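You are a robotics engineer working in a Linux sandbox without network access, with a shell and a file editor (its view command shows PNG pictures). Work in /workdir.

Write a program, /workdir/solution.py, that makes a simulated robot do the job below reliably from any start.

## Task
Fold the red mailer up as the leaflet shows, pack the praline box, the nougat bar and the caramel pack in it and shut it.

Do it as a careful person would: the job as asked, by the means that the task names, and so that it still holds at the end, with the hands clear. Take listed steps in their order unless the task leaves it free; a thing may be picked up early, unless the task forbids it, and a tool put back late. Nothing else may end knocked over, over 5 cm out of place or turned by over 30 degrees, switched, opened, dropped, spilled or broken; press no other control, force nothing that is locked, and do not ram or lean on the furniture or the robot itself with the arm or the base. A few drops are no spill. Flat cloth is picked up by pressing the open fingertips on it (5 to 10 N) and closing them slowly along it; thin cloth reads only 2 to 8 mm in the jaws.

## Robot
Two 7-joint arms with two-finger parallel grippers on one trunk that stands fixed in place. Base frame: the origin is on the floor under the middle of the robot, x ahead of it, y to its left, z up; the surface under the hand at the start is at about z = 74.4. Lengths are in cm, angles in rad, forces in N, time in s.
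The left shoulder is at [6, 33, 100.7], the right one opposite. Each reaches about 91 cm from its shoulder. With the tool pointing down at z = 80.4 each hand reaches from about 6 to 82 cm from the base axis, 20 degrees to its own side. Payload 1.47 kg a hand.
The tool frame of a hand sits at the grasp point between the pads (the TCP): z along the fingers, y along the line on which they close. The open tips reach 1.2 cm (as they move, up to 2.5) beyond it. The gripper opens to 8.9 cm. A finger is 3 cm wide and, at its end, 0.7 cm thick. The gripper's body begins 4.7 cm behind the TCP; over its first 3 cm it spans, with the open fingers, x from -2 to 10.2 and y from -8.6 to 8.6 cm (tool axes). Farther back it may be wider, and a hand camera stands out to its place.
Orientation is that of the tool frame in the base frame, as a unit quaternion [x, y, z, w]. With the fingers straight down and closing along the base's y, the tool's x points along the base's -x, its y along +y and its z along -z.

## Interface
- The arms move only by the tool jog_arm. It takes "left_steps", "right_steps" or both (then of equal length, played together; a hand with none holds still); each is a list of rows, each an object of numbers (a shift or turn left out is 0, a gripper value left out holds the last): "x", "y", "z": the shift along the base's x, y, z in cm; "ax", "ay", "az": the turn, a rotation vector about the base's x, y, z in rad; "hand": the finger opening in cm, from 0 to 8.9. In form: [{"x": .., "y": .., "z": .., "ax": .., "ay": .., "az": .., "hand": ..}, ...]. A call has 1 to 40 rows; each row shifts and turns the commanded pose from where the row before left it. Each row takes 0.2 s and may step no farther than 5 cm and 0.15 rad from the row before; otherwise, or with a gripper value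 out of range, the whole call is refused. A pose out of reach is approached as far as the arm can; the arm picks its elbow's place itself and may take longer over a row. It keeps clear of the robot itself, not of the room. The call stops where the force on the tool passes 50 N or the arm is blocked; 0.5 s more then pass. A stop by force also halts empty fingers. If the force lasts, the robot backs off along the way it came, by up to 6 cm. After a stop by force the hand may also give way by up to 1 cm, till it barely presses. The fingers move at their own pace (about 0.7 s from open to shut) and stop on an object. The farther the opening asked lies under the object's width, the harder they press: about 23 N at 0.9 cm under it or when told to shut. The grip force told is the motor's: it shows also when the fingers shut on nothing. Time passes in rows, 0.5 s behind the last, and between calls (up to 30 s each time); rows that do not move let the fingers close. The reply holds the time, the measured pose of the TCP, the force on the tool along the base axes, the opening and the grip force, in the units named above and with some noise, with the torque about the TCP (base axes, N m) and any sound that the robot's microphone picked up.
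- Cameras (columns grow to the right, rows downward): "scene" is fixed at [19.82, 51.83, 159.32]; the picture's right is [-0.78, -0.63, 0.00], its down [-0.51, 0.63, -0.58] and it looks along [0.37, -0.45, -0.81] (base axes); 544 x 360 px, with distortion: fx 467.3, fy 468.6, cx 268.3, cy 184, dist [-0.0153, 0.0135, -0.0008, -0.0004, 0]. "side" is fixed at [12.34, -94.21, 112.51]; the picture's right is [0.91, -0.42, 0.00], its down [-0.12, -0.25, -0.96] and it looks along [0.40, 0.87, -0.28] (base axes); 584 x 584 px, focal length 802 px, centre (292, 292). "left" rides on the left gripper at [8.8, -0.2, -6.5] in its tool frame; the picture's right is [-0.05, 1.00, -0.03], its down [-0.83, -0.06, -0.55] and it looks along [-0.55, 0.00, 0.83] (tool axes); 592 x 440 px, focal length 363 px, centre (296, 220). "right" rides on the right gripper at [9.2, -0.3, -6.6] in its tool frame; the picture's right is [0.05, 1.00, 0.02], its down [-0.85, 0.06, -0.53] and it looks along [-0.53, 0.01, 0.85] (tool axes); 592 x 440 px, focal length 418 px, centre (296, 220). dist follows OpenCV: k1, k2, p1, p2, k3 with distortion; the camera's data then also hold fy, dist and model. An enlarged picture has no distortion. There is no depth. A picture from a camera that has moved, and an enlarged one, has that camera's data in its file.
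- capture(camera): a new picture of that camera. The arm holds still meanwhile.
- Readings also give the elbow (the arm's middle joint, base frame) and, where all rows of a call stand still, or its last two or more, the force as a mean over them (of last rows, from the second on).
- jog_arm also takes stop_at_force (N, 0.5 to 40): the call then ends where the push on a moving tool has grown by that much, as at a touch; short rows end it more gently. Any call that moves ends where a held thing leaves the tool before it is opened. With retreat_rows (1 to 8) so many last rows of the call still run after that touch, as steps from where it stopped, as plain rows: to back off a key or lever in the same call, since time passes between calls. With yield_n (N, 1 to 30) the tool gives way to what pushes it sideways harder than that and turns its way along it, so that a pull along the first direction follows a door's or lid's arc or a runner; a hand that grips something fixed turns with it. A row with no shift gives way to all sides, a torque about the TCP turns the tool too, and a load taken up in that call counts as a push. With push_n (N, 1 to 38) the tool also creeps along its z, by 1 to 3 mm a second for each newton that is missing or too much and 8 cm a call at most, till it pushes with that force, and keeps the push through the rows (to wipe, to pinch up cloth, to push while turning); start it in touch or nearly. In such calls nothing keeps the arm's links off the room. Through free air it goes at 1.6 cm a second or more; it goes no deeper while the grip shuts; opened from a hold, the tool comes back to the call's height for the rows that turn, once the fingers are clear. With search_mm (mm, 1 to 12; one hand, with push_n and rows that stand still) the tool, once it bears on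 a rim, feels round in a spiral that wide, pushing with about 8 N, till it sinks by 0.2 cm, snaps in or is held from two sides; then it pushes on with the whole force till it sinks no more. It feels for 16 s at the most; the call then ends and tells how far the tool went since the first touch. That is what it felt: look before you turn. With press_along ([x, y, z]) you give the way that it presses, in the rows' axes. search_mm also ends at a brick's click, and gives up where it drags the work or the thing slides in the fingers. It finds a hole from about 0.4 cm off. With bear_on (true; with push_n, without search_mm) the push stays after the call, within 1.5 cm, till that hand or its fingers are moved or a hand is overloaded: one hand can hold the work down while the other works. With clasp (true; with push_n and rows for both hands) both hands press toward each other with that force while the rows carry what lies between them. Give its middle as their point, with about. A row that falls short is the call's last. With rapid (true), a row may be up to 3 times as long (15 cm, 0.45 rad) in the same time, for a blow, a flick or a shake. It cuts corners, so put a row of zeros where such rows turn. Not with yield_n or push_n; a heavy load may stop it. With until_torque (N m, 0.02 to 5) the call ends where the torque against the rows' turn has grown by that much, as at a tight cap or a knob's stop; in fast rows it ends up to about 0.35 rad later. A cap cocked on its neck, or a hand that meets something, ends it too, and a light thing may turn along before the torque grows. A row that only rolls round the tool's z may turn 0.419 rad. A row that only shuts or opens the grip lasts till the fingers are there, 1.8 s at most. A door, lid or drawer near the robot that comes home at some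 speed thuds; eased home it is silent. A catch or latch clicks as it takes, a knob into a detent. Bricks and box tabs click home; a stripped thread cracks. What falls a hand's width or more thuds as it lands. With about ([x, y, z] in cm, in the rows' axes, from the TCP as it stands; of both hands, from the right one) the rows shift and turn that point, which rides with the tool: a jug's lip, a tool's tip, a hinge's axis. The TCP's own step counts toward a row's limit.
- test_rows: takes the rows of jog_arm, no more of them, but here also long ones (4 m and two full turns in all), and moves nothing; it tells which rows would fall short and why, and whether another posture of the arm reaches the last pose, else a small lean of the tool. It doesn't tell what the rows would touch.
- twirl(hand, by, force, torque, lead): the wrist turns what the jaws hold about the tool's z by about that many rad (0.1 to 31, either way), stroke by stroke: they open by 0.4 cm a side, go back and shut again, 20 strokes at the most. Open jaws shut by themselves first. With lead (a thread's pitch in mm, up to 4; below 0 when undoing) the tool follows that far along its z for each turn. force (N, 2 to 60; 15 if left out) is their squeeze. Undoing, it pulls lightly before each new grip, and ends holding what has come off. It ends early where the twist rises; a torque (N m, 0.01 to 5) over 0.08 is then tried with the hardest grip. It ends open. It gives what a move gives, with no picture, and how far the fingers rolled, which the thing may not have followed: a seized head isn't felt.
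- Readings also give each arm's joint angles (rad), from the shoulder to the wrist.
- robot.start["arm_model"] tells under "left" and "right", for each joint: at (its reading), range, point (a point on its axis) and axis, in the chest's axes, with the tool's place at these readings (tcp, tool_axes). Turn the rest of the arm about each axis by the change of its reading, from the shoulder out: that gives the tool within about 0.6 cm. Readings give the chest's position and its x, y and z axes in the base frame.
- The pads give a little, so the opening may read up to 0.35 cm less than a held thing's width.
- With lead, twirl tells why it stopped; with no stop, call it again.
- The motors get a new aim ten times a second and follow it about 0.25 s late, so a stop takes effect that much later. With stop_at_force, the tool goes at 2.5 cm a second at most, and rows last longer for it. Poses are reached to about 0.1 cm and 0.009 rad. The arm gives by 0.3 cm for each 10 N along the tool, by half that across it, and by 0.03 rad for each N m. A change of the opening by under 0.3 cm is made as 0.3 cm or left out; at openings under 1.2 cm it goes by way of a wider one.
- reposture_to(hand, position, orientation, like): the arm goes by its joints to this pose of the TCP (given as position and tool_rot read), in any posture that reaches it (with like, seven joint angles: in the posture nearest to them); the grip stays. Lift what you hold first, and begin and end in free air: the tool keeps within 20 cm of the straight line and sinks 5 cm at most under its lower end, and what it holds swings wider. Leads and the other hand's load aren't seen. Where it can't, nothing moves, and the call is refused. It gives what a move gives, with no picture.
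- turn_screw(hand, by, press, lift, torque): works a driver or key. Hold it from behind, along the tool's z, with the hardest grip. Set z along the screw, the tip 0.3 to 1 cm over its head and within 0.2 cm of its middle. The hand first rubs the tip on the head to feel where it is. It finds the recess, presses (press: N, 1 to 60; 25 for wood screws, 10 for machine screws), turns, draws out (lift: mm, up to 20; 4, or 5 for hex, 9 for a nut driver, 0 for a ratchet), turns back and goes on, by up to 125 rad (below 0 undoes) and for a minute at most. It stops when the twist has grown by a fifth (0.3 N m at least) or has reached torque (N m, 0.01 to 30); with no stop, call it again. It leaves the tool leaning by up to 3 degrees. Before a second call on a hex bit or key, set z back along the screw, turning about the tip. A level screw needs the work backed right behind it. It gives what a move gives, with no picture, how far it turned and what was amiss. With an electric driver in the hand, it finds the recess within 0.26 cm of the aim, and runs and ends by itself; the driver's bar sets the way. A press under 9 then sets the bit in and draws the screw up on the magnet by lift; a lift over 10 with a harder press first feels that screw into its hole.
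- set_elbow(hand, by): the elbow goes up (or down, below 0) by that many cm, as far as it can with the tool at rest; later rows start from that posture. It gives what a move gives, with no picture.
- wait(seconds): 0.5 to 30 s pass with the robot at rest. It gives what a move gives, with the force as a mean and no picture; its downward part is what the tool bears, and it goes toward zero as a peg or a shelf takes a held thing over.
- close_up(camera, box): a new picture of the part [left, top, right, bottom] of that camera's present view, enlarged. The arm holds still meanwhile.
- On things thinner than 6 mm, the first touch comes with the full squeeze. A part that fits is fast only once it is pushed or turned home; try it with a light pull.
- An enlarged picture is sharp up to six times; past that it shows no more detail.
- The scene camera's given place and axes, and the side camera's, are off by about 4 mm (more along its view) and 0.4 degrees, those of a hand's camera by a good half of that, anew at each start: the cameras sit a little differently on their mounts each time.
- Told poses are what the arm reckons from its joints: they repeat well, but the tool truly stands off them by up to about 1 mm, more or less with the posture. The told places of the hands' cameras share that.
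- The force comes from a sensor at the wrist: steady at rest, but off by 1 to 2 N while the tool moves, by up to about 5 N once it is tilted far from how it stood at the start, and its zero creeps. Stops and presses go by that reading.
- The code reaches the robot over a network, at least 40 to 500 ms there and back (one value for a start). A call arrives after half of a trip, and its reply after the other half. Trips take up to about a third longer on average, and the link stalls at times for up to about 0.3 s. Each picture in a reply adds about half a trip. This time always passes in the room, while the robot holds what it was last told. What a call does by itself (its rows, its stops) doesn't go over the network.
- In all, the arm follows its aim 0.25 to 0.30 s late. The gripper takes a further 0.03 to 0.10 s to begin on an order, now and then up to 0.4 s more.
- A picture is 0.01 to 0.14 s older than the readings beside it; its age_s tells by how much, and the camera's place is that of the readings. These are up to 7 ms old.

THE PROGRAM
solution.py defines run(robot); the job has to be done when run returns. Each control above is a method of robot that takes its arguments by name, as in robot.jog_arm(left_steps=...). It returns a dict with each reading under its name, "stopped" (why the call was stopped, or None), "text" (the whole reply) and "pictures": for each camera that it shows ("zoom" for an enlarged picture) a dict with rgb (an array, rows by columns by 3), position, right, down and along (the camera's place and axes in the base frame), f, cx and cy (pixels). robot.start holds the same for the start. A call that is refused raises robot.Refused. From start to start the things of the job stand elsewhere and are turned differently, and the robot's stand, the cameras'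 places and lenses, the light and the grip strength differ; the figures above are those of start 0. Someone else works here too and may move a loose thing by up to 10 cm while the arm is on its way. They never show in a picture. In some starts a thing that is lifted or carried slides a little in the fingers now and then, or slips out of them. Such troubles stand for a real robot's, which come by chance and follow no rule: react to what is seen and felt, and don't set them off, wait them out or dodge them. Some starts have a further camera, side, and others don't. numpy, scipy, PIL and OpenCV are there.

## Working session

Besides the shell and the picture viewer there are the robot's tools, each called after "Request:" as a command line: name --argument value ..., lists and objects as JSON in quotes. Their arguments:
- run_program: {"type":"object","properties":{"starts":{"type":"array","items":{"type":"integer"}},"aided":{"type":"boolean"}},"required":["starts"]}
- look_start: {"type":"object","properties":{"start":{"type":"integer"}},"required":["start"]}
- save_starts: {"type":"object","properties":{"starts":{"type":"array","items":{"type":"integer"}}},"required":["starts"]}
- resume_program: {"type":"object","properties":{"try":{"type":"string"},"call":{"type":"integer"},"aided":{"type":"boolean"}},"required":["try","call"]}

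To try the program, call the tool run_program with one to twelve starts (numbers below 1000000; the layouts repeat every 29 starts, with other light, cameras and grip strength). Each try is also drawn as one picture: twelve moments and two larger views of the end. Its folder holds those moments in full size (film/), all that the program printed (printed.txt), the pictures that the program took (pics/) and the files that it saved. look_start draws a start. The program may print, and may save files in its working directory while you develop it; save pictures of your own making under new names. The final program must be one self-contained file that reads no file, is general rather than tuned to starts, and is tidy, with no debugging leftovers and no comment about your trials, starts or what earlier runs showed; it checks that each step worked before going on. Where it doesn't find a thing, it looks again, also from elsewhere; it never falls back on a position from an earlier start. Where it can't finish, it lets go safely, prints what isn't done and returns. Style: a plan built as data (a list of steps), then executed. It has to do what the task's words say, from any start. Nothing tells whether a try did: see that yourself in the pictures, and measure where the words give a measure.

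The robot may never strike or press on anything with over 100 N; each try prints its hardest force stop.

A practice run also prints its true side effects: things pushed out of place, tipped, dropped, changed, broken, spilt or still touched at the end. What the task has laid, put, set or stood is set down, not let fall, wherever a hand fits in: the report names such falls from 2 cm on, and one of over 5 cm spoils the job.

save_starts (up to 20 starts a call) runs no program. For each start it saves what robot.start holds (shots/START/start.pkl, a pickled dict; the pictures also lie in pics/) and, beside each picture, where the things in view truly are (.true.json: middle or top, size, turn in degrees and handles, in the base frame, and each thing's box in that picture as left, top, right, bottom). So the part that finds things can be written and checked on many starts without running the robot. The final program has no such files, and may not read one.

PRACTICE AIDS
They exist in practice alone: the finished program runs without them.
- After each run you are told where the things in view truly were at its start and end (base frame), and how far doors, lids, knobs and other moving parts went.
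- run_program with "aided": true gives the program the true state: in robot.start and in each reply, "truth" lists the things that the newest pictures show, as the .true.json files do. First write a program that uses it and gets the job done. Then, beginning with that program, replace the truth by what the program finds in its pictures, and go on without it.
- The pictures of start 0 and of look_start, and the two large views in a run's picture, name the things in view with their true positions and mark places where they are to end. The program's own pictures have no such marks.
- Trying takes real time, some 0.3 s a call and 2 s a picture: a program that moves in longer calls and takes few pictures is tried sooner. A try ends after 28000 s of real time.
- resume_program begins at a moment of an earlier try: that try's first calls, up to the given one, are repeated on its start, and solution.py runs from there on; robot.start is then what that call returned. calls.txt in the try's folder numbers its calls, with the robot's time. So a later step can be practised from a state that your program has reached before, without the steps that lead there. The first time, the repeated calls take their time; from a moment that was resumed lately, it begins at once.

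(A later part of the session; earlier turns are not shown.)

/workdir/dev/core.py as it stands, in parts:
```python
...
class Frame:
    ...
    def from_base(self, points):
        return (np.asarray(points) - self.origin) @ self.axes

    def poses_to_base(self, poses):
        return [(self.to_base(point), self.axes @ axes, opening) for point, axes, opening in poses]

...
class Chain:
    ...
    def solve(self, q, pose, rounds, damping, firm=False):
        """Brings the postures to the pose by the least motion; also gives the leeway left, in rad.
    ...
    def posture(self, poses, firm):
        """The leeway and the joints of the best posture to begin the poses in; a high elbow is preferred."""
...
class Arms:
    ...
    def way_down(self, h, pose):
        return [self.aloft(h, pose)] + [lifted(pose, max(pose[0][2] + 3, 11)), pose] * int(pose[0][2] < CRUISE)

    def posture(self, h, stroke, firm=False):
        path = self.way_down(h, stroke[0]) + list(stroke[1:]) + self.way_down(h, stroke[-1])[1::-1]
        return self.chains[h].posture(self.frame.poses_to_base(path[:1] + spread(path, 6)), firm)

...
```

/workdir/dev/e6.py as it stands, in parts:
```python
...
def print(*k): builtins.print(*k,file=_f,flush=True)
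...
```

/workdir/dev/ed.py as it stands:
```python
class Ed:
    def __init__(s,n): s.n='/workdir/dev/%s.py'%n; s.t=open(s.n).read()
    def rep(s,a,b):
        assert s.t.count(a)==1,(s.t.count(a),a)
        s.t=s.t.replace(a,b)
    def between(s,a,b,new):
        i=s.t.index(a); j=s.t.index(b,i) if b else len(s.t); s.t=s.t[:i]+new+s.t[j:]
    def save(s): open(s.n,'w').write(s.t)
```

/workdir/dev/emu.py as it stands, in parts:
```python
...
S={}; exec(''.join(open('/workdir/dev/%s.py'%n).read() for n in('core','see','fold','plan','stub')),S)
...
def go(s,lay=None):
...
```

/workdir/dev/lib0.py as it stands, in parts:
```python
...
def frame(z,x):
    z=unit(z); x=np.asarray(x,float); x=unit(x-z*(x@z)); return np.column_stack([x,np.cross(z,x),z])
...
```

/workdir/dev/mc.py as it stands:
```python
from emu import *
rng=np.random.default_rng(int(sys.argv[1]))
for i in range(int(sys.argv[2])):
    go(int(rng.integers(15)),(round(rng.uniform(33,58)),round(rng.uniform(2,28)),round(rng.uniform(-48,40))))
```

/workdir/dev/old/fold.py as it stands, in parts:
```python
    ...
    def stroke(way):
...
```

```bash
cd /workdir && sed -n 36,75p dev/emu.py | cut -c1-260
```

```text
        return r
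    def jog_arm(m,left_steps=(),right_steps=(),**o):
        m.t+=0.7+0.2*max(len(left_steps),len(right_steps))
        for h,rows in((1,left_steps),(-1,right_steps)):
            k=m.K[h]
            for r in rows:
                d=np.array([r[c] for c in'xyz']); w=np.array([r['a'+c] for c in'xyz']); assert np.linalg.norm(d)<5 and np.linalg.norm(w)<0.15
                if 'stop_at_force' in o: m.t+=max(0,np.linalg.norm(d)/2.5-0.2)
                m.aim[h]=[m.aim[h][0]+d,Rot.from_rotvec(w).as_matrix()@m.aim[h][1]]
                q,e=k.step(m.q[h],*m.aim[h],n=4,lam=0.004,mx=0.3)
                if e[0]>0.1: q,e=k.step(q,*m.aim[h],n=60,lam=0.004,mx=0.1)
                if np.abs(q-m.q[h]).max()>0.6: m.bad.setdefault((m.job.step.replace('the ','')[:20],'LR'[h<0]),set()).add('fast')
                m.q[h]=q; lim=np.minimum(q-k.rng[:,0],k.rng[:,1]-q)[0]
                key=(m.job.step.replace('the ','')[:20],'LR'[h<0])
                if e[0]>0.15: m.bad.setdefault(key,set()).add('X'+('^' if m.aim[h][0][2]>88 else ''))
                if os.environ.get('DBG') and os.environ['DBG']==key[0]+key[1]: print(m.job.frame.from_base(m.aim[h][0]).round(1),q[0],e)
                if lim.min()<0.05: m.bad.setdefault(key,set()).add('j%d'%(lim.argmin()+1))
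        return m.reply()
    def reposture_to(m,hand,position,orientation,like):
        h=1 if hand=='left' else -1; m.aim[h]=[np.array(position),Rot.from_quat(orientation).as_matrix()]; m.q[h],e=m.K[h].step(np.array([like]),*m.aim[h],n=30,lam=0.01); m.rep+=1; m.t+=3; return m.reply()
    def wait(m,seconds): m.t+=seconds; return m.reply()
    def capture(m,camera): return m.reply()
def go(s,lay=None):
    m=Mock(s,lay); job=m.job=S['Job'](m); ways=[]
    S['st']=lambda a,n,*k,**w: ways.append('{%s %s}'%(''.join(x[0] for x in a.step.split() if x!='the'),n.replace(', ',',').replace('way ','').replace('0.30 ','').replace('tight ',''))) if n.startswith(('way','tight')) and not (n[:3]=='way' and ('(' not in n o
    def drag(job,goal):
        m.T['red mailer']['centre'][:2]=goal.origin[:2]; m.T['red mailer']['yaw']=goal.yaw-90; ways.append('->%s %.0f'%(goal.origin[:2].round(),goal.yaw)); DRAG(job,goal)
    S['drag']=drag
    for what,step,args in S['PLAN']:
        job.step=what; f=job.frame; step(job,*args); m.T['red mailer']['centre'][:2]=job.frame.origin[:2]; m.T['red mailer']['yaw']=job.frame.yaw-90
        if what.startswith('roll the left'): m.T['red mailer']['centre'][:2]=job.frame.to_base((1.6,0.5,0))[:2]; m.T['red mailer']['yaw']+=3
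    print(s,lay or LAY[s],'t=%d rep=%d'%(m.t,m.rep),*ways,'\n     ',' '.join('[%s %s %s]'%(*k,','.join(sorted(v))) for k,v in m.bad.items()),flush=True)
if __name__=='__main__':
    for s in(map(int,sys.argv[1:]) if len(sys.argv)>1 else LAY): go(s)
```

```bash
cd /workdir && sed -n 1,26p dev/emu.py | cut -c1-240 | grep -n "overhang\|is_packed\|spot_sweet\|wrapping\|force"
```

```text
7:def touch(s,h,by,force=3,step=.1): s.move(h,[s.shifted(h,np.array(by)*0.5)]); return True
19:def is_packed(job,h,sweet,goal): S['locate'](job,h); return False
21:S.update(lies_ready=lambda *k:1,search=lambda *k:0,fit=lambda *k:(true_frame(S['JOB']),1),spot_sweet=spot,overhang=lambda v,s,*k:s.length/2,is_packed=is_packed,feel_card=lambda *k:.39)
```

```bash
cd /workdir && sed -i 's/overhang=lambda v,s,\*k:s.length\/2,is_packed=is_packed/slippage=lambda *k:0,packed_at=is_packed/' dev/emu.py && grep -n "def spot" dev/emu.py | cut -c1-80; sed -i 's/^def spot(\([a-z]*\),\([a-z]*\),\([a-z]*\),\([a-z]*\))/def spot(\1,\2,\3,\4,margin=0)/' dev/emu.py; cd dev; for s in 11 12; do timeout 560 python3 mc.py $s 7 > /tmp/mc$s.txt 2>&1 & done; wait; cat /tmp/mc11.txt /tmp/mc12.txt | grep -v "^ *$" | sed 's/{[^s][^}]*} *//g' | cut -c1-200 | head -50
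```

```text
17:def spot(view,frame,sweet,slack):
2 (45, 18, -45) t=1021 rep=71 ->[43. 16.] -34 
1 (37, 26, -42) t=1024 rep=71 ->[36. 22.] -32 
8 (57, 18, -16) t=1046 rep=76 ->[57. 18.] -8 
1 (46, 19, -24) t=987 rep=68 
12 (53, 19, -3) t=999 rep=71 
2 (53, 16, 38) t=1048 rep=76 ->[50. 14.] 19 
2 (47, 15, -17) t=974 rep=68 
9 (57, 7, -32) t=1069 rep=77 ->[56.  6.] -8 
3 (42, 8, 11) t=1018 rep=71 ->[42.  8.] 8 
9 (55, 24, -48) t=1033 rep=73 ->[50. 20.] -24 
1 (47, 5, -25) t=974 rep=68 
      [fold right wing in R X^,fast,j1,j7]
5 (44, 14, 34) t=1029 rep=73 ->[43. 14.] 8 
6 (39, 7, 11) t=1028 rep=73 ->[40.  7.] 3 
10 (56, 25, -42) t=1047 rep=76 ->[53. 22.] -10 
```

```bash
cd /workdir/dev && DBG="fold right wing inR" python3 -c "
from emu import *
go(1,(47,5,-25))" 2>&1 | cut -c1-150 | awk 'NR<=14 || NR%12==0' | head -30; grep -h "47, 5, -25" /tmp/mc1?.txt | cut -c1-400
```

```text
[-2.6 -8.9  7.5] [ 0.75  0.23 -0.05  2.24 -0.25  0.6  -1.86] [0.]
[-2.6 -8.9  7.5] [ 0.75  0.23 -0.05  2.24 -0.25  0.6  -1.86] [0.]
[-3.  -8.9 10. ] [ 0.75  0.18 -0.04  2.23 -0.24  0.67 -1.86] [0.]
[-3.5 -8.9 12.4] [ 0.75  0.12 -0.03  2.22 -0.23  0.73 -1.87] [0.]
[-3.5 -8.9 15.4] [ 0.76  0.07 -0.03  2.18 -0.21  0.82 -1.89] [0.]
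[-3.5 -8.9 19.3] [ 0.76  0.02 -0.03  2.13 -0.2   0.93 -1.92] [0.]
[-3.5 -8.9 23.2] [ 0.76 -0.02 -0.02  2.06 -0.18  1.03 -1.94] [0.]
[-3.5 -8.9 27.1] [ 0.76 -0.04 -0.02  1.97 -0.17  1.14 -1.95] [0.]
[-3.5 -8.9 31. ] [ 0.76 -0.05 -0.02  1.87 -0.17  1.25 -1.97] [0.]
[ -2. -22.  31.] [ 0.46 -0.32  0.    2.11  0.    1.35  2.42] [0.]
[  9.2 -17.1  26.5] [-0.84 -0.04  1.06  1.99  0.39  1.09  2.03] [0.]
[  9.2 -17.1  22.1] [-0.83  0.03  1.08  2.08  0.34  0.95  2.04] [0.]
[  9.2 -17.1  17.6] [-0.8   0.14  1.08  2.15  0.24  0.81  2.08] [0.]
[  9.2 -17.1  16.6] [-0.78  0.17  1.07  2.17  0.22  0.78  2.09] [0.]
[  6.3 -13.7  14.6] [-0.68  0.2   1.08  2.23  0.15  0.65  2.22] [0.]
[ 0.4 -7.7 14.5] [-0.41  0.08  1.    2.4  -0.64  0.29  3.05] [0.09]
[ 0.6 -6.9 14.4] [ 1.83  0.16 -1.21  2.42 -0.55  0.16  3.05] [0.]
      [fold right wing in R X^,fast,j1,j7]
1 (47, 5, -25) t=974 rep=68 {rlsw shift 2} {bbwr <50,4,-22>} 
```

```bash
cd /workdir/dev && grep -n "def step" -A22 kin.py | cut -c1-200; python3 -c "
from emu import *
import numpy as np
old=S['sweep']
def sweep(job,h,stroke):
    if h==-1 and 'wing' in job.step:
        path = job.way_down(h, stroke[0]) + list(stroke[1:]) + job.way_down(h, stroke[-1])[1::-1]
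        P=job.frame.poses_to_base(path[:1] + S['spread'](path, 6)); c=job.chains[h]
        for firm in(False,True):
            l,q=c.posture(P,firm); print(l,q); q=q[None]
            for i,p in enumerate(P):
                q,s=c.solve(q,p,4,.2,True)
                if 12<i<25 and i%2: print('  ',job.frame.from_base(p[0]).round(1),q[0],s)
    old(job,h,stroke)
S['sweep']=sweep
go(1,(47,5,-25))" 2>&1 | cut -c1-150
```

```text
18:    def step(s,q,p,T,w=np.ones(7),lam=1e-3,n=2,mx=0.5):
19-        for _ in range(n):
20-            x,R,P,A=s.fk(q)
21-            e=np.hstack([(p-x)/100,0.3*Rot.from_matrix(T@R.transpose(0,2,1)).as_rotvec()])
22-            J=np.concatenate([np.cross(A,x[:,None]-P)/100,0.3*A],2).transpose(0,2,1)*w
23-            dq=(J.transpose(0,2,1)@np.linalg.solve(J@J.transpose(0,2,1)+lam**2*np.eye(6),e[...,None]))[...,0]*w
24-            dq*=np.minimum(1,mx/(np.abs(dq).max(1,keepdims=True)+1e-9))
25-            q=np.clip(q+dq,s.rng[:,0],s.rng[:,1])
26-        return q,np.linalg.norm(e,axis=1)*100
27-def arms(start=0):
28-    d=pickle.load(open(f'/workdir/shots/{start}/start.pkl','rb'))
29-    return {1:K(d['arm_model']['left']),-1:K(d['arm_model']['right'])}
30-if __name__=='__main__':
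31-  for st,z in((0,74.4),(3,73.7)):
32-    A=arms(st); L=pickle.load(open(f'/workdir/runs/046_start{st}/poses.pkl','rb')); x,y,yaw=LAY[st]; R=Rz(yaw); o=np.array([x,y,z])
33-    print(A[-1].ax[0],A[1].ax[0])
34-    for h in(1,-1):
35-        rows=[r for r in L if r[1]==h]; q=np.array([rows[0][5]]); prev=rows[0][5]
36-        for n,_,p,t,g,qq in rows:
37-            if qq!=prev:
38-                err=q[0]-qq
39-                if np.abs(err).max()>0.15: print(st,h,n[:16],np.array(prev),'->',np.array(qq),'err',err)
40-                q=np.array([qq]); prev=qq
0.3 [-0.85 -0.08  1.04  1.88  0.4   1.22  2.04]
   [  2.8 -12.9  14.6] [-0.72 -0.02  1.21  2.38  0.34  0.49  2.15] [0.09]
   [  1.4 -11.7  14.6] [-0.7  -0.07  1.25  2.43  0.31  0.4   2.22] [0.05]
   [  0.6 -10.2  14.5] [-0.77 -0.06  1.37  2.45  0.11  0.31  2.43] [-0.04]
   [ 0.3 -8.6 14.5] [-1.26 -0.05  1.87  2.44 -0.16  0.25  2.68] [-0.02]
   [ 0.6 -6.8 14.4] [-1.28 -0.18  1.93  2.42 -0.09  0.19  2.67] [0.08]
   [ 1.7 -5.4 14.3] [-1.33 -0.28  1.99  2.38 -0.06  0.13  2.68] [0.2]
0.2948571272124693 [-1.5  -0.64  1.32  1.82  0.94  1.57  1.68]
   [  2.8 -12.9  14.6] [-1.17 -0.84  1.47  2.29  1.27  1.07  1.57] [0.62]
   [  1.4 -11.7  14.6] [-1.08 -0.89  1.46  2.32  1.31  1.    1.59] [0.55]
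   [  0.6 -10.2  14.5] [-1.02 -0.95  1.48  2.33  1.35  0.93  1.62] [0.48]
   [ 0.3 -8.6 14.5] [-0.99 -1.    1.51  2.32  1.39  0.86  1.65] [0.41]
   [ 0.6 -6.8 14.4] [-0.99 -1.06  1.56  2.29  1.42  0.8   1.67] [0.36]
   [ 1.7 -5.4 14.3] [-1.02 -1.11  1.6   2.25  1.45  0.73  1.67] [0.31]
1 (47, 5, -25) t=974 rep=68 {rlsw shift 2} {bbwr <50,4,-22>} 
      [fold right wing in R X^,fast,j1,j7]
```

```bash
cd /workdir && python3 - <<'E'
import sys; sys.path.insert(0,'dev')
from ed import Ed
e=Ed('core')
e.rep("- 2.5) / 15 if firm else ends","- 2.5) / 15 + (0 if firm else 0.21)")
e.rep("For a firm press the arm also has to keep away from singular postures.","For a firm press the arm has to keep farther away from singular postures.")
e.save()
E
dev/mk; cd dev; (timeout 1500 python3 emu.py > /tmp/mc1.txt 2>&1 &  timeout 1500 sh -c "python3 mc.py 12 7; python3 mc.py 13 10" > /tmp/mc2.txt 2>&1; wait); cat /tmp/mc1.txt /tmp/mc2.txt | grep -v "^ *$" | sed 's/t=[0-9]* rep=[0-9]* //' | cut -c1-210
```

```text
0 (42.8, 3.3, 3) {rlsw shift 0} {bbwr <44,4,6>} 
1 (34.1, 10.9, -30) ->[34. 10.] -15 {rfw 0.16 (-1,15,60)} {rbw 0.24 (-1,35,80)} {rlsw 0.29 shift 8} {bbwr <43,8,-12>} 
2 (40.9, 18.4, 0) {rfw 0.27 (-1,15,60)} {rlsw shift 2} {bbwr <44,19,3>} 
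3 (49.6, 13, 12) {rlsw shift 1} {bbwr <52,14,15>} 
4 (56.7, 24.1, -47) ->[52. 20.] -12 {biwr right 0.14 } {rlsw shift 0} {bbwr <54,20,-9>} 
5 (44.7, 23.1, -15) {rlsw shift 0} {bbwr <46,23,-12>} 
6 (44.1, 17.1, 0) {rlsw shift 0} {bbwr <46,18,3>} 
7 (48.7, 26.7, 8) {rlsw 0.14 shift 0} {bbwr 0.24 <44,26,11>} 
8 (51.7, 10.4, -3) {rlsw shift 0} {bbwr <53,11,0>} 
9 (43.8, 24.8, 19) {rbw 0.22 (1,35,70)} {rlsw 0.23 shift 0} {rliwi left 0.23 [ 0.7  -1.02 -0.71  2.39 -0.72  1.42 -2.56]} {bbwr <44,21,22>} 
10 (37.6, 21.8, 3) {rlsw shift 3} {bbwr <42,23,6>} 
11 (47.9, 18.8, -3) {rlsw shift 0} {bbwr <50,19,0>} 
12 (34.3, 18.2, 3) {biwr 0.17 <36,11,0>} ->[36. 11.] 0 {rfw 0.24 (-1,15,60)} {rlsw 0.28 shift 0} {bbwr <37,12,3>} 
      [fold left front ear  L j4]
13 (52, 21.2, -2) {rlsw 0.28 shift 0} {bbwr <51,22,1>} 
14 (36.1, 13.7, -22) {rlsw 0.18 shift 8} {bbwr <45,11,-19>} 
9 (57, 7, -32) ->[56.  6.] -8 {rfw 0.26 (1,25,60)} {rlsw 0.29 shift 7} {rliwi left 0.29 [ 2.3  -0.66 -1.78  1.47 -0.74  1.29 -2.77]} {bbwr <62,5,-5>} 
3 (42, 8, 11) {biwr 0.24 <42,8,8>} ->[42.  8.] 8 {rlsw shift 0} {bbwr <44,9,11>} 
9 (55, 24, -48) {biwr 0.28 <50,20,-24>} ->[50. 20.] -24 {biwr right 0.11 } {rlsw 0.27 shift 0} {bbwr <52,20,-21>} 
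1 (47, 5, -25) {rlsw shift 2} {bbwr 0.29 <50,4,-22>} 
5 (44, 14, 34) ->[43. 14.] 0 {rlsw shift 0} {bbwr <45,14,3>} 
6 (39, 7, 11) {biwr 0.29 <40,5,3>} ->[40.  5.] 3 {rfw 0.28 (1,15,60)} {rlsw shift 0} {bbwr <42,6,6>} 
10 (56, 25, -42) ->[53. 22.] -10 {rlsw 0.28 shift 0} {bbwr <52,22,-8>} 
13 (54, 23, -25) {biwr 0.28 <54,22,-12>} ->[54. 22.] -12 {rlsw 0.19 shift 0} {bbwr 0.23 <53,23,-10>} {ppb 0.27 (8,12,0,-1)} 
12 (35, 27, 6) {rfw 0.17 (-1,35,80)} {rlsw shift 5} {bbwr 0.28 <42,28,9>} 
      [raise front wall L j4] [fold left front ear  L j4]
11 (56, 28, -23) {biwr 0.25 <54,24,-12>} ->[54. 24.] -12 {rlsw 0.14 shift 0} {bbwr <53,20,-8>} 
0 (53, 4, -9) {rlsw 0.24 shift 3} {rliwi left 0.24 [ 1.94 -0.43 -1.58  1.78 -0.52  1.14 -2.82]} {bbwr <58,4,-6>} 
5 (43, 15, -38) {rlsw 0.08 shift 0} {bbwr <45,14,-35>} 
12 (53, 15, -26) {biwr 0.27 <53,14,-20>} ->[53. 14.] -20 {rlsw shift 0} {bbwr <54,14,-16>} 
4 (57, 16, 17) ->[57. 16.] 4 {rbw 0.21 (1,25,70)} {rlsw 0.19 shift 0} {bbwr <56,12,7>} 
11 (58, 3, 5) {rfw 0.27 (-1,25,60)} {rbw 0.12 (1,25,70)} {rbw left 0.12 } {rlsw shift 0} {bbwr 0.28 <60,4,8>} 
10 (36, 8, 0) {biwr 0.19 <37,1,0>} ->[37.  1.] 0 {rfw 0.17 (1,15,60)} {rlsw shift 1} {bbwr <40,2,3>} 
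14 (51, 16, 0) {rlsw shift 0} {bbwr <53,16,3>} 
```

```bash
cd /workdir; ls; ls dev; wc -l dev/*.py solution.py; cat dev/mk; cat dev/final.py
```

```text
dev
pics
runs
shots
solution.py
start0
core.py
data.py
dbg.py
e1.py
e10.py
e11.py
e12.py
e2.py
e3.py
e4.py
e5.py
e6.py
e7.py
e8.py
e9.py
ed.py
emu
emu.py
feas.py
final.py
final_solution.py
fold.py
fold_old.py
geo.py
kin.py
l
lib0.py
mc.py
mk
mont.py
old
ortho.py
p
plan.py
rs
s
see.py
stub.py
t1.py
t2.py
t3.py
t4.py
tile.py
why.py
   402 dev/core.py
    11 dev/data.py
    33 dev/dbg.py
    28 dev/e1.py
    25 dev/e10.py
    10 dev/e11.py
    12 dev/e12.py
    21 dev/e2.py
    16 dev/e3.py
    14 dev/e4.py
    10 dev/e5.py
    30 dev/e6.py
     5 dev/e7.py
    20 dev/e8.py
    11 dev/e9.py
     8 dev/ed.py
    69 dev/emu.py
    38 dev/feas.py
     7 dev/final.py
  1307 dev/final_solution.py
   717 dev/fold.py
   101 dev/fold_old.py
    17 dev/geo.py
    41 dev/kin.py
    80 dev/lib0.py
     4 dev/mc.py
    14 dev/mont.py
    23 dev/ortho.py
    59 dev/plan.py
   214 dev/see.py
    73 dev/stub.py
    20 dev/t1.py
    18 dev/t2.py
    34 dev/t3.py
    15 dev/t4.py
     9 dev/tile.py
    13 dev/why.py
  1465 solution.py
  4994 total
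#!/bin/bash
cd /workdir/dev; cat core.py see.py fold.py plan.py stub.py $1 > ../solution.py
import re
t=''.join(open('/workdir/dev/%s.py'%n).read() for n in('core','see','fold','plan'))
t=''.join(l for l in t.splitlines(True) if not re.match(r'\s*st\(',l))
t=re.sub(r'\n+# -----','\n\n\n# -----',t)
assert not re.search(r'\bst\(',t)
open('/workdir/dev/final_solution.py','w').write(t)
print(len(t.splitlines()),'lines; long:',[i+1 for i,l in enumerate(t.splitlines()) if len(l)>120])
```

```bash
cd /workdir; cat dev/core.py
```

```text
"""Folds the red mailer up, packs the three sweets in it and shuts it.

Places are given in the mailer's frame, in cm and degrees: the origin is on the table under the middle of the
base, u points to the lid, v to the left and w up. A pose is the TCP's place, the tool's axes and the opening.
"""
import itertools
import re
from collections import namedtuple
from contextlib import suppress
from functools import partial

import cv2
import numpy as np
from scipy import ndimage
from scipy.optimize import least_squares
from scipy.spatial.transform import Rotation as Rot

U, V, W = np.eye(3)
LEFT, RIGHT = 1, -1
BACK, FRONT = 1, -1
NAME = {LEFT: "left", RIGHT: "right"}
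CARD = 0.3
RIM = 7.05
LID_CREASE = np.array([5.9, 0, RIM])
WIDE = 8.6
CRUISE = 31
EASY = 0.3
TRIES = 4
SWEET_HEIGHT = 1.6
RED = 0.62
MOUNT_DOUBT = (0.25, 0.25, 0.4, 0.004, 0.004, 0.004)

Sweet = namedtuple("Sweet", "colour length width")


class Trouble(Exception):
    """A step did not work."""


def require(condition, complaint):
    if not condition:
        raise Trouble(complaint)


# ---------------------------------------------------------------- geometry

def vec(*v):
    return np.array(v, float)


def unit(v):
    return np.asarray(v, float) / np.linalg.norm(v, axis=-1, keepdims=True)


def sin(deg):
    return np.sin(np.radians(deg))


def cos(deg):
    return np.cos(np.radians(deg))


def heading(deg):
    return vec(cos(deg), sin(deg), 0)


def bearing(v):
    return np.degrees(np.arctan2(v[1], v[0]))


def turn(axis, deg):
    return Rot.from_rotvec(unit(axis) * np.radians(deg)).as_matrix()


def on_arc(hinge, out, radius, angle):
    return hinge + radius * (cos(angle) * out + sin(angle) * W)


def swung(pose, hinge, axis, angle):
    """The pose turned about a crease."""
    spin = turn(axis, angle)
    return hinge + spin @ (pose[0] - hinge), spin @ pose[1], pose[2]


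def facing(camera, u=0.0, v=0.0):
    """Tool axes with the fingers down and the camera on the given side; the wrist leans by u and v degrees."""
    x = unit(camera)
    down = np.column_stack([x, np.cross(-W, x), -W])
    if abs(x[0]) > abs(x[1]):
        return turn(U, -v) @ turn(V, u) @ down
    return turn(V, u) @ turn(U, -v) @ down


def leaning(camera, lean):
    """Tool axes with the wrist leaning toward the camera's side."""
    return turn(np.cross(W, camera), lean) @ facing(camera)


def tip_reach(opening):
    """How far the fingertips stand beyond the TCP: the fingers swing on links."""
    return np.sqrt(5.5 ** 2 - (opening / 2 - 0.9) ** 2) - 3.0


def tips_at(point, axes, opening):
    """The pose that puts the point midway between the fingertips there."""
    return np.asarray(point, float) - tip_reach(opening) * axes[:, 2], axes, opening


def pad_offset(axes, opening, side):
    """From the TCP to the end of the pad on the given side, at the height of that finger's lowest corner."""
    corner = 1.25 * abs(axes[2, 0]) + 0.35 * (1 - np.hypot(axes[2, 1], axes[2, 2]))
    return tip_reach(opening) * axes[:, 2] + np.sign(axes[:, 1] @ side) * opening / 2 * axes[:, 1] - corner * W


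def pad_at(point, axes, opening, side):
    return np.asarray(point, float) - pad_offset(axes, opening, side), axes, opening


def lifted(pose, height):
    return vec(*pose[0][:2], max(pose[0][2], height)), *pose[1:]


def backed(pose, distance=5):
    return pose[0] - distance * pose[1][:, 2], *pose[1:]


def spread(path, step):
    """Fills a path in, from after its first pose, so that no two poses are farther apart than a row may go."""
    poses = []
    for (point, axes, _), (goal, tool, opening) in zip(path, path[1:]):
        spin = Rot.from_matrix(tool @ axes.T).as_rotvec()
        n = int(max(np.linalg.norm(goal - point) / step, np.linalg.norm(spin) / 0.145) - 1e-6) + 1
        poses += [(point + t * (goal - point), Rot.from_rotvec(t * spin).as_matrix() @ axes, opening)
                  for t in np.arange(1, n + 1) / n]
    return poses


class Frame:
    """A level frame that stands in the base frame."""

    def __init__(self, origin, yaw):
        self.origin, self.yaw, self.axes = np.array(origin, float), yaw, turn(W, yaw)

    def to_base(self, points):
        return self.origin + np.asarray(points) @ self.axes.T

    def from_base(self, points):
        return (np.asarray(points) - self.origin) @ self.axes

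    def poses_to_base(self, poses):
        return [(self.to_base(point), self.axes @ axes, opening) for point, axes, opening in poses]

    def poses_from(self, other, poses):
        return Frame(self.from_base(other.origin), other.yaw - self.yaw).poses_to_base(poses)

    def moved(self, u, v, yaw, w=0.0):
        return Frame(self.to_base((u, v, w)), self.yaw + yaw)

    def distance(self, other):
        return np.linalg.norm(other.origin - self.origin) + abs(other.yaw - self.yaw) / 3


WORKPLACE = Frame((48, 12, 74.2), 0)


# ---------------------------------------------------------------- the arms

class Chain:
    """An arm's joints, for trying a stroke out from many postures at once."""

    BULK = np.transpose([(0, 0, -8), (0, 0, -24), (7, 0, -8)])

    def __init__(self, model, chest):
        self.rest, self.axes = np.array(model["at"]), np.array(model["axis"])
        self.low, self.high = np.transpose(model["range"])
        self.shoulder = np.add(chest, model["point"][0])
        self.links = np.diff(model["point"] + [model["tcp"]], axis=0)
        self.tool = np.transpose(model["tool_axes"])
        self.cross = np.array([np.cross(np.eye(3), axis) for axis in self.axes])

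    def forward(self, q):
        """For each posture: the places of the joints and the TCP, the joints' axes and the tool's axes."""
        angle = (q - self.rest)[..., None, None]
        turns = np.eye(3) + np.sin(angle) * self.cross + (1 - np.cos(angle)) * (self.cross @ self.cross)
        turns = np.stack(list(itertools.accumulate(turns.swapaxes(0, 1), np.matmul)), 1)
        links = np.einsum("njab,jb->nja", turns, self.links)
        places = self.shoulder + np.cumsum(np.concatenate([0 * links[:, :1], links], 1), 1)
        return places, np.einsum("njab,jb->nja", turns, self.axes), turns[:, -1] @ self.tool

    def solve(self, q, pose, rounds, damping, firm=False):
        """Brings the postures to the pose by the least motion; also gives the leeway left, in rad.

        For a firm press the arm has to keep farther away from singular postures.
        """
        for _ in range(rounds):
            places, axes, tool = self.forward(q)
            miss = np.hstack([pose[0] - places[:, -1], 30 * Rot.from_matrix(pose[1] @ tool.swapaxes(1, 2)).as_rotvec()])
            rates = np.concatenate([np.cross(axes, places[:, -1:] - places[:, :-1]), 30 * axes], 2)
            change = (rates @ np.linalg.solve(rates.swapaxes(1, 2) @ rates + damping * np.eye(6), miss[..., None]))[..., 0]
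            q = np.clip(q + change / np.maximum(1, 2.5 * np.abs(change).max(1, keepdims=True)), self.low, self.high)
        places -= self.shoulder
        hand = places[:, -1:] + (tool @ self.BULK).swapaxes(1, 2)
        hand[..., 2] = np.maximum(hand[..., 2], 0)
        ends = np.delete(np.minimum(q - self.low, self.high - q), 3, 1).min(1)
        stretched, twisted = q[:, 3] - 0.5, 2.5 - np.abs(q[:, 4])
        bulge_at_shoulder = (q[:, 1] < 0) & (q[:, 2] * self.axes[0, 2] < 0)
        folded = 3 * (3.17 - 0.2 * np.minimum(q[:, 2] ** 2, 1.5 + 0.6 * bulge_at_shoulder) - q[:, 3])
        singular = (np.linalg.svd(rates, compute_uv=False)[:, -1] - 2.5) / 15 + (0 if firm else 0.21)
        spare = [ends, stretched, twisted, folded, singular, (np.linalg.norm(hand, axis=2).min(1) - 12.5) / 10,
                 (places[:, 3, 2] + 0.4 * np.minimum(places[:, 3, 0], 0)) / 30]
        return q, np.where(np.linalg.norm(miss, axis=1) < 0.3, np.min(spare, 0), -np.linalg.norm(miss, axis=1) / 30)

    def leeway(self, q, poses, firm):
        """The least leeway that each posture keeps along the poses; a joint that has to race has none."""
        least = np.full(len(q), EASY)
        for pose in poses:
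            last, (q, spare) = q, self.solve(q, pose, 4, 0.2, firm)
            least = np.min([least, spare, 0.8 - np.abs(q - last).max(1)], 0)
        return least

    def posture(self, poses, firm):
        """The leeway and the joints of the best posture to begin the poses in; a high elbow is preferred."""
        outward = self.axes[0, 2] * np.radians(bearing(poses[0][0] - self.shoulder))
        seeds = [(outward - swivel, pitch, swivel, 1.7, 0, 1.2, roll) for swivel, pitch, roll
                 in itertools.product(np.linspace(-1.5, 1.5, 7), (-0.7, 0.7), (-2.5, 0, 2.5))]
        q, _ = self.solve(np.array(seeds), poses[0], 25, 4)
        least = self.leeway(q, poses, firm)
        best = np.argmax(least - 0.02 * np.abs(q[:, [2, 4]]).sum(1))
        return least[best], q[best]


class Arms:
    """Both arms, moved by poses in the mailer's frame."""

    def __init__(self, robot, frame):
        self.robot, self.reply, self.frame = robot, robot.start, frame
        self.aim = {h: self.measured(h) for h in NAME}
        self.chains = {h: Chain(robot.start["arm_model"][NAME[h]], robot.start["chest position"]) for h in NAME}
        self.carrying, self.clicks = False, 0

    def measured(self, h):
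        return (np.array(self.reply[NAME[h] + "_position"], float),
                Rot.from_quat(self.reply[NAME[h] + "_tool_rot"]).as_matrix())

    def place(self, h):
        return self.frame.from_base(self.measured(h)[0])

    def width(self, h):
        return self.reply[NAME[h] + "_width"]

    def force(self, h):
        return np.array(self.reply[NAME[h] + "_wrist_force"], float) @ self.frame.axes

    def shoulder(self, h):
        return self.frame.from_base(self.chains[h].shoulder)

    def shifted(self, h, by=(0, 0, 0), opening=None):
        """The pose that was last asked for, shifted."""
        point, axes = self.aim[h]
        return self.frame.from_base(point) + by, self.frame.axes.T @ axes, opening

    def rows(self, h, poses):
        point, axes = self.aim[h]
        rows = []
        for goal, tool, opening in poses:
            change = np.r_[goal - point, Rot.from_matrix(tool @ axes.T).as_rotvec()]
            rows.append(dict(zip(("x", "y", "z", "ax", "ay", "az"), map(float, change))))
            if opening is not None:
                rows[-1]["hand"] = float(np.clip(opening, 0, 8.9))
            point, axes = goal, tool
        return rows

    def parted(self, why):
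        """Whether a call stopped only because card that was being pushed has left the fingers."""
        return bool(why) and "left the tool" in why and not self.carrying

    def move_both(self, paths, step=3.0, slack=0.6, resume=True, **options):
        """Plays the paths together, falling short by no more than the slack; tells whether a touch ended them."""
        for _ in range(30):
            if not any(paths.values()):
                return False
            paths = {h: spread([self.shifted(h), *path], step) for h, path in paths.items() if path}
            count = min(40, max(map(len, paths.values())))
            batch = {h: self.frame.poses_to_base((path + path[-1:] * count)[:count]) for h, path in paths.items()}
            self.reply = self.robot.jog_arm(**{NAME[h] + "_steps": self.rows(h, batch[h]) for h in batch}, **options)
            why, short = self.reply["stopped"], re.search(r"out of reach.*?row (\d+)", self.reply["text"])
            self.clicks += "click" in self.reply["text"]
            for h in batch:
                self.aim[h] = self.measured(h) if why or short or "push_n" in options else batch[h][-1][:2]
            if self.parted(why):
                if not resume:
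                    return False
                count = max(1, int(re.search(r"row (\d+)", why).group(1)) - 1)
            elif why:
                require("as much as was asked" in why, why)
                return True
            elif short:
                first = int(short.group(1))
                misses = np.max([[np.linalg.norm(pose[0] - self.aim[h][0]) for pose in batch[h][first - 1:]]
                                 for h in batch], 0)
                require(misses.min() < slack, "a pose is out of reach")
                count = first + misses.argmin()
            paths = {h: path[count:] for h, path in paths.items()}
        raise Trouble("the hand makes no headway")

    def move(self, h, path, step=3.0, **options):
        return self.move_both({h: path}, step, **options)

    def touch(self, h, by, force=3.0, step=0.1):
        """Creeps by that shift till the hand meets something; tells whether it did."""
        return self.move(h, [self.shifted(h, by)], step, stop_at_force=force)

    def grip(self, h, opening):
        self.move(h, [self.shifted(h, opening=opening)] * 2)
        return self.width(h)

    def push(self, h, pose, force, rows=5, stay=False):
        self.move(h, [pose] * rows, push_n=force, press_along=[0, 0, -1], bear_on=stay)

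    def bear_down(self, h, force):
        """Keeps pressing straight down, with the sideways strain taken out."""
        idle = self.force(h)
        self.push(h, self.shifted(h), force, 3, stay=True)
        strain = (self.force(h) - idle) * (1, 1, 0)
        self.push(h, self.shifted(h, strain / 15), force, 3, stay=True)

    def lean_in(self, h, force):
        """Sinks in short steps till the hand presses with about that force, metered by the arm's own give."""
        for _ in range(18):
            if (missing := min(force - self.force(h)[2], 45 - np.linalg.norm(self.force(h)))) > 2:
                self.move(h, [self.shifted(h, -min(missing / 45, 0.3) * W)] * 2, resume=False)

    def wait(self, seconds):
        self.reply = self.robot.wait(seconds=seconds)

    def aloft(self, h, pose):
        """The pose lifted clear of everything, and drawn in where the arm would not reach that far."""
        point, axes, opening = lifted(pose, CRUISE)
        while True:
            wrist = (point - self.shoulder(h)) @ axes - 24.7 * W
            if np.hypot(wrist[2], np.hypot(*wrist[:2]) - 7.6) < 62.5:
                return point, axes, opening
            point = point - 0.3 * heading(bearing(point - self.shoulder(h)))

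    def way_down(self, h, pose):
        return [self.aloft(h, pose)] + [lifted(pose, max(pose[0][2] + 3, 11)), pose] * int(pose[0][2] < CRUISE)

    def posture(self, h, stroke, firm=False):
        path = self.way_down(h, stroke[0]) + list(stroke[1:]) + self.way_down(h, stroke[-1])[1::-1]
        return self.chains[h].posture(self.frame.poses_to_base(path[:1] + spread(path, 6)), firm)

    def leeway(self, strokes, floor=-np.inf):
        """The least leeway in any of these (hand, stroke) pairs; it is not worked out below the floor."""
        least = EASY
        for h, stroke in strokes:
            if least > floor:
                least = min(least, self.posture(h, stroke)[0])
        return least

    def easiest(self, ways, strokes, enough=EASY):
        """The first way whose strokes leave the joints enough leeway, or else the one that leaves the most."""
        best, most = None, -np.inf
        for way in ways:
            if most < enough and (leeway := self.leeway(strokes(way), most)) > most:
                best, most = way, leeway
        st(self, 'way %.2f %s' % (most, best))
        return best

    def rise(self, h):
        if self.shifted(h)[0][2] < CRUISE - 0.5:
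            self.move(h, self.way_down(h, self.shifted(h))[1::-1], 4.5, slack=5)

    def descend(self, h, pose, force=10):
        require(not self.move(h, [pose], 1, stop_at_force=force), "something is in the hand's way")

    def cross_to(self, h, pose, joints):
        """Goes to the pose by the joints; if no way leads straight to that posture, by way of any other."""
        point, axes, _ = self.frame.poses_to_base([pose])[0]
        go = partial(self.robot.reposture_to, hand=NAME[h], position=point.tolist(),
                     orientation=Rot.from_matrix(axes).as_quat().tolist())
        for _ in range(3):
            try:
                self.reply = go(like=joints.tolist())
            except self.robot.Refused:
                self.reply = go()
                with suppress(self.robot.Refused):
                    self.reply = go(like=joints.tolist())
            why = self.reply["stopped"]
            self.aim[h] = self.measured(h) if why else (point, axes)
            if not self.parted(why):
                break
        require(not why, why)

    def travel(self, h, *stroke, firm=False, force=10):
        """Crosses over to the start of a stroke, in a posture that suits all of it, and feels its way down."""
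        self.rise(h)
        above, *down = self.way_down(h, stroke[0])
        self.cross_to(h, above, self.posture(h, stroke, firm)[1])
        st(self, 'tight %s %.2f %s' % (NAME[h], self.posture(h, stroke, firm)[0], np.round(self.joints(h), 2) if firm else ''))
        self.move(h, down[:1] or [above], 4.5, slack=1.5)
        if down:
            self.descend(h, down[1], force)
```

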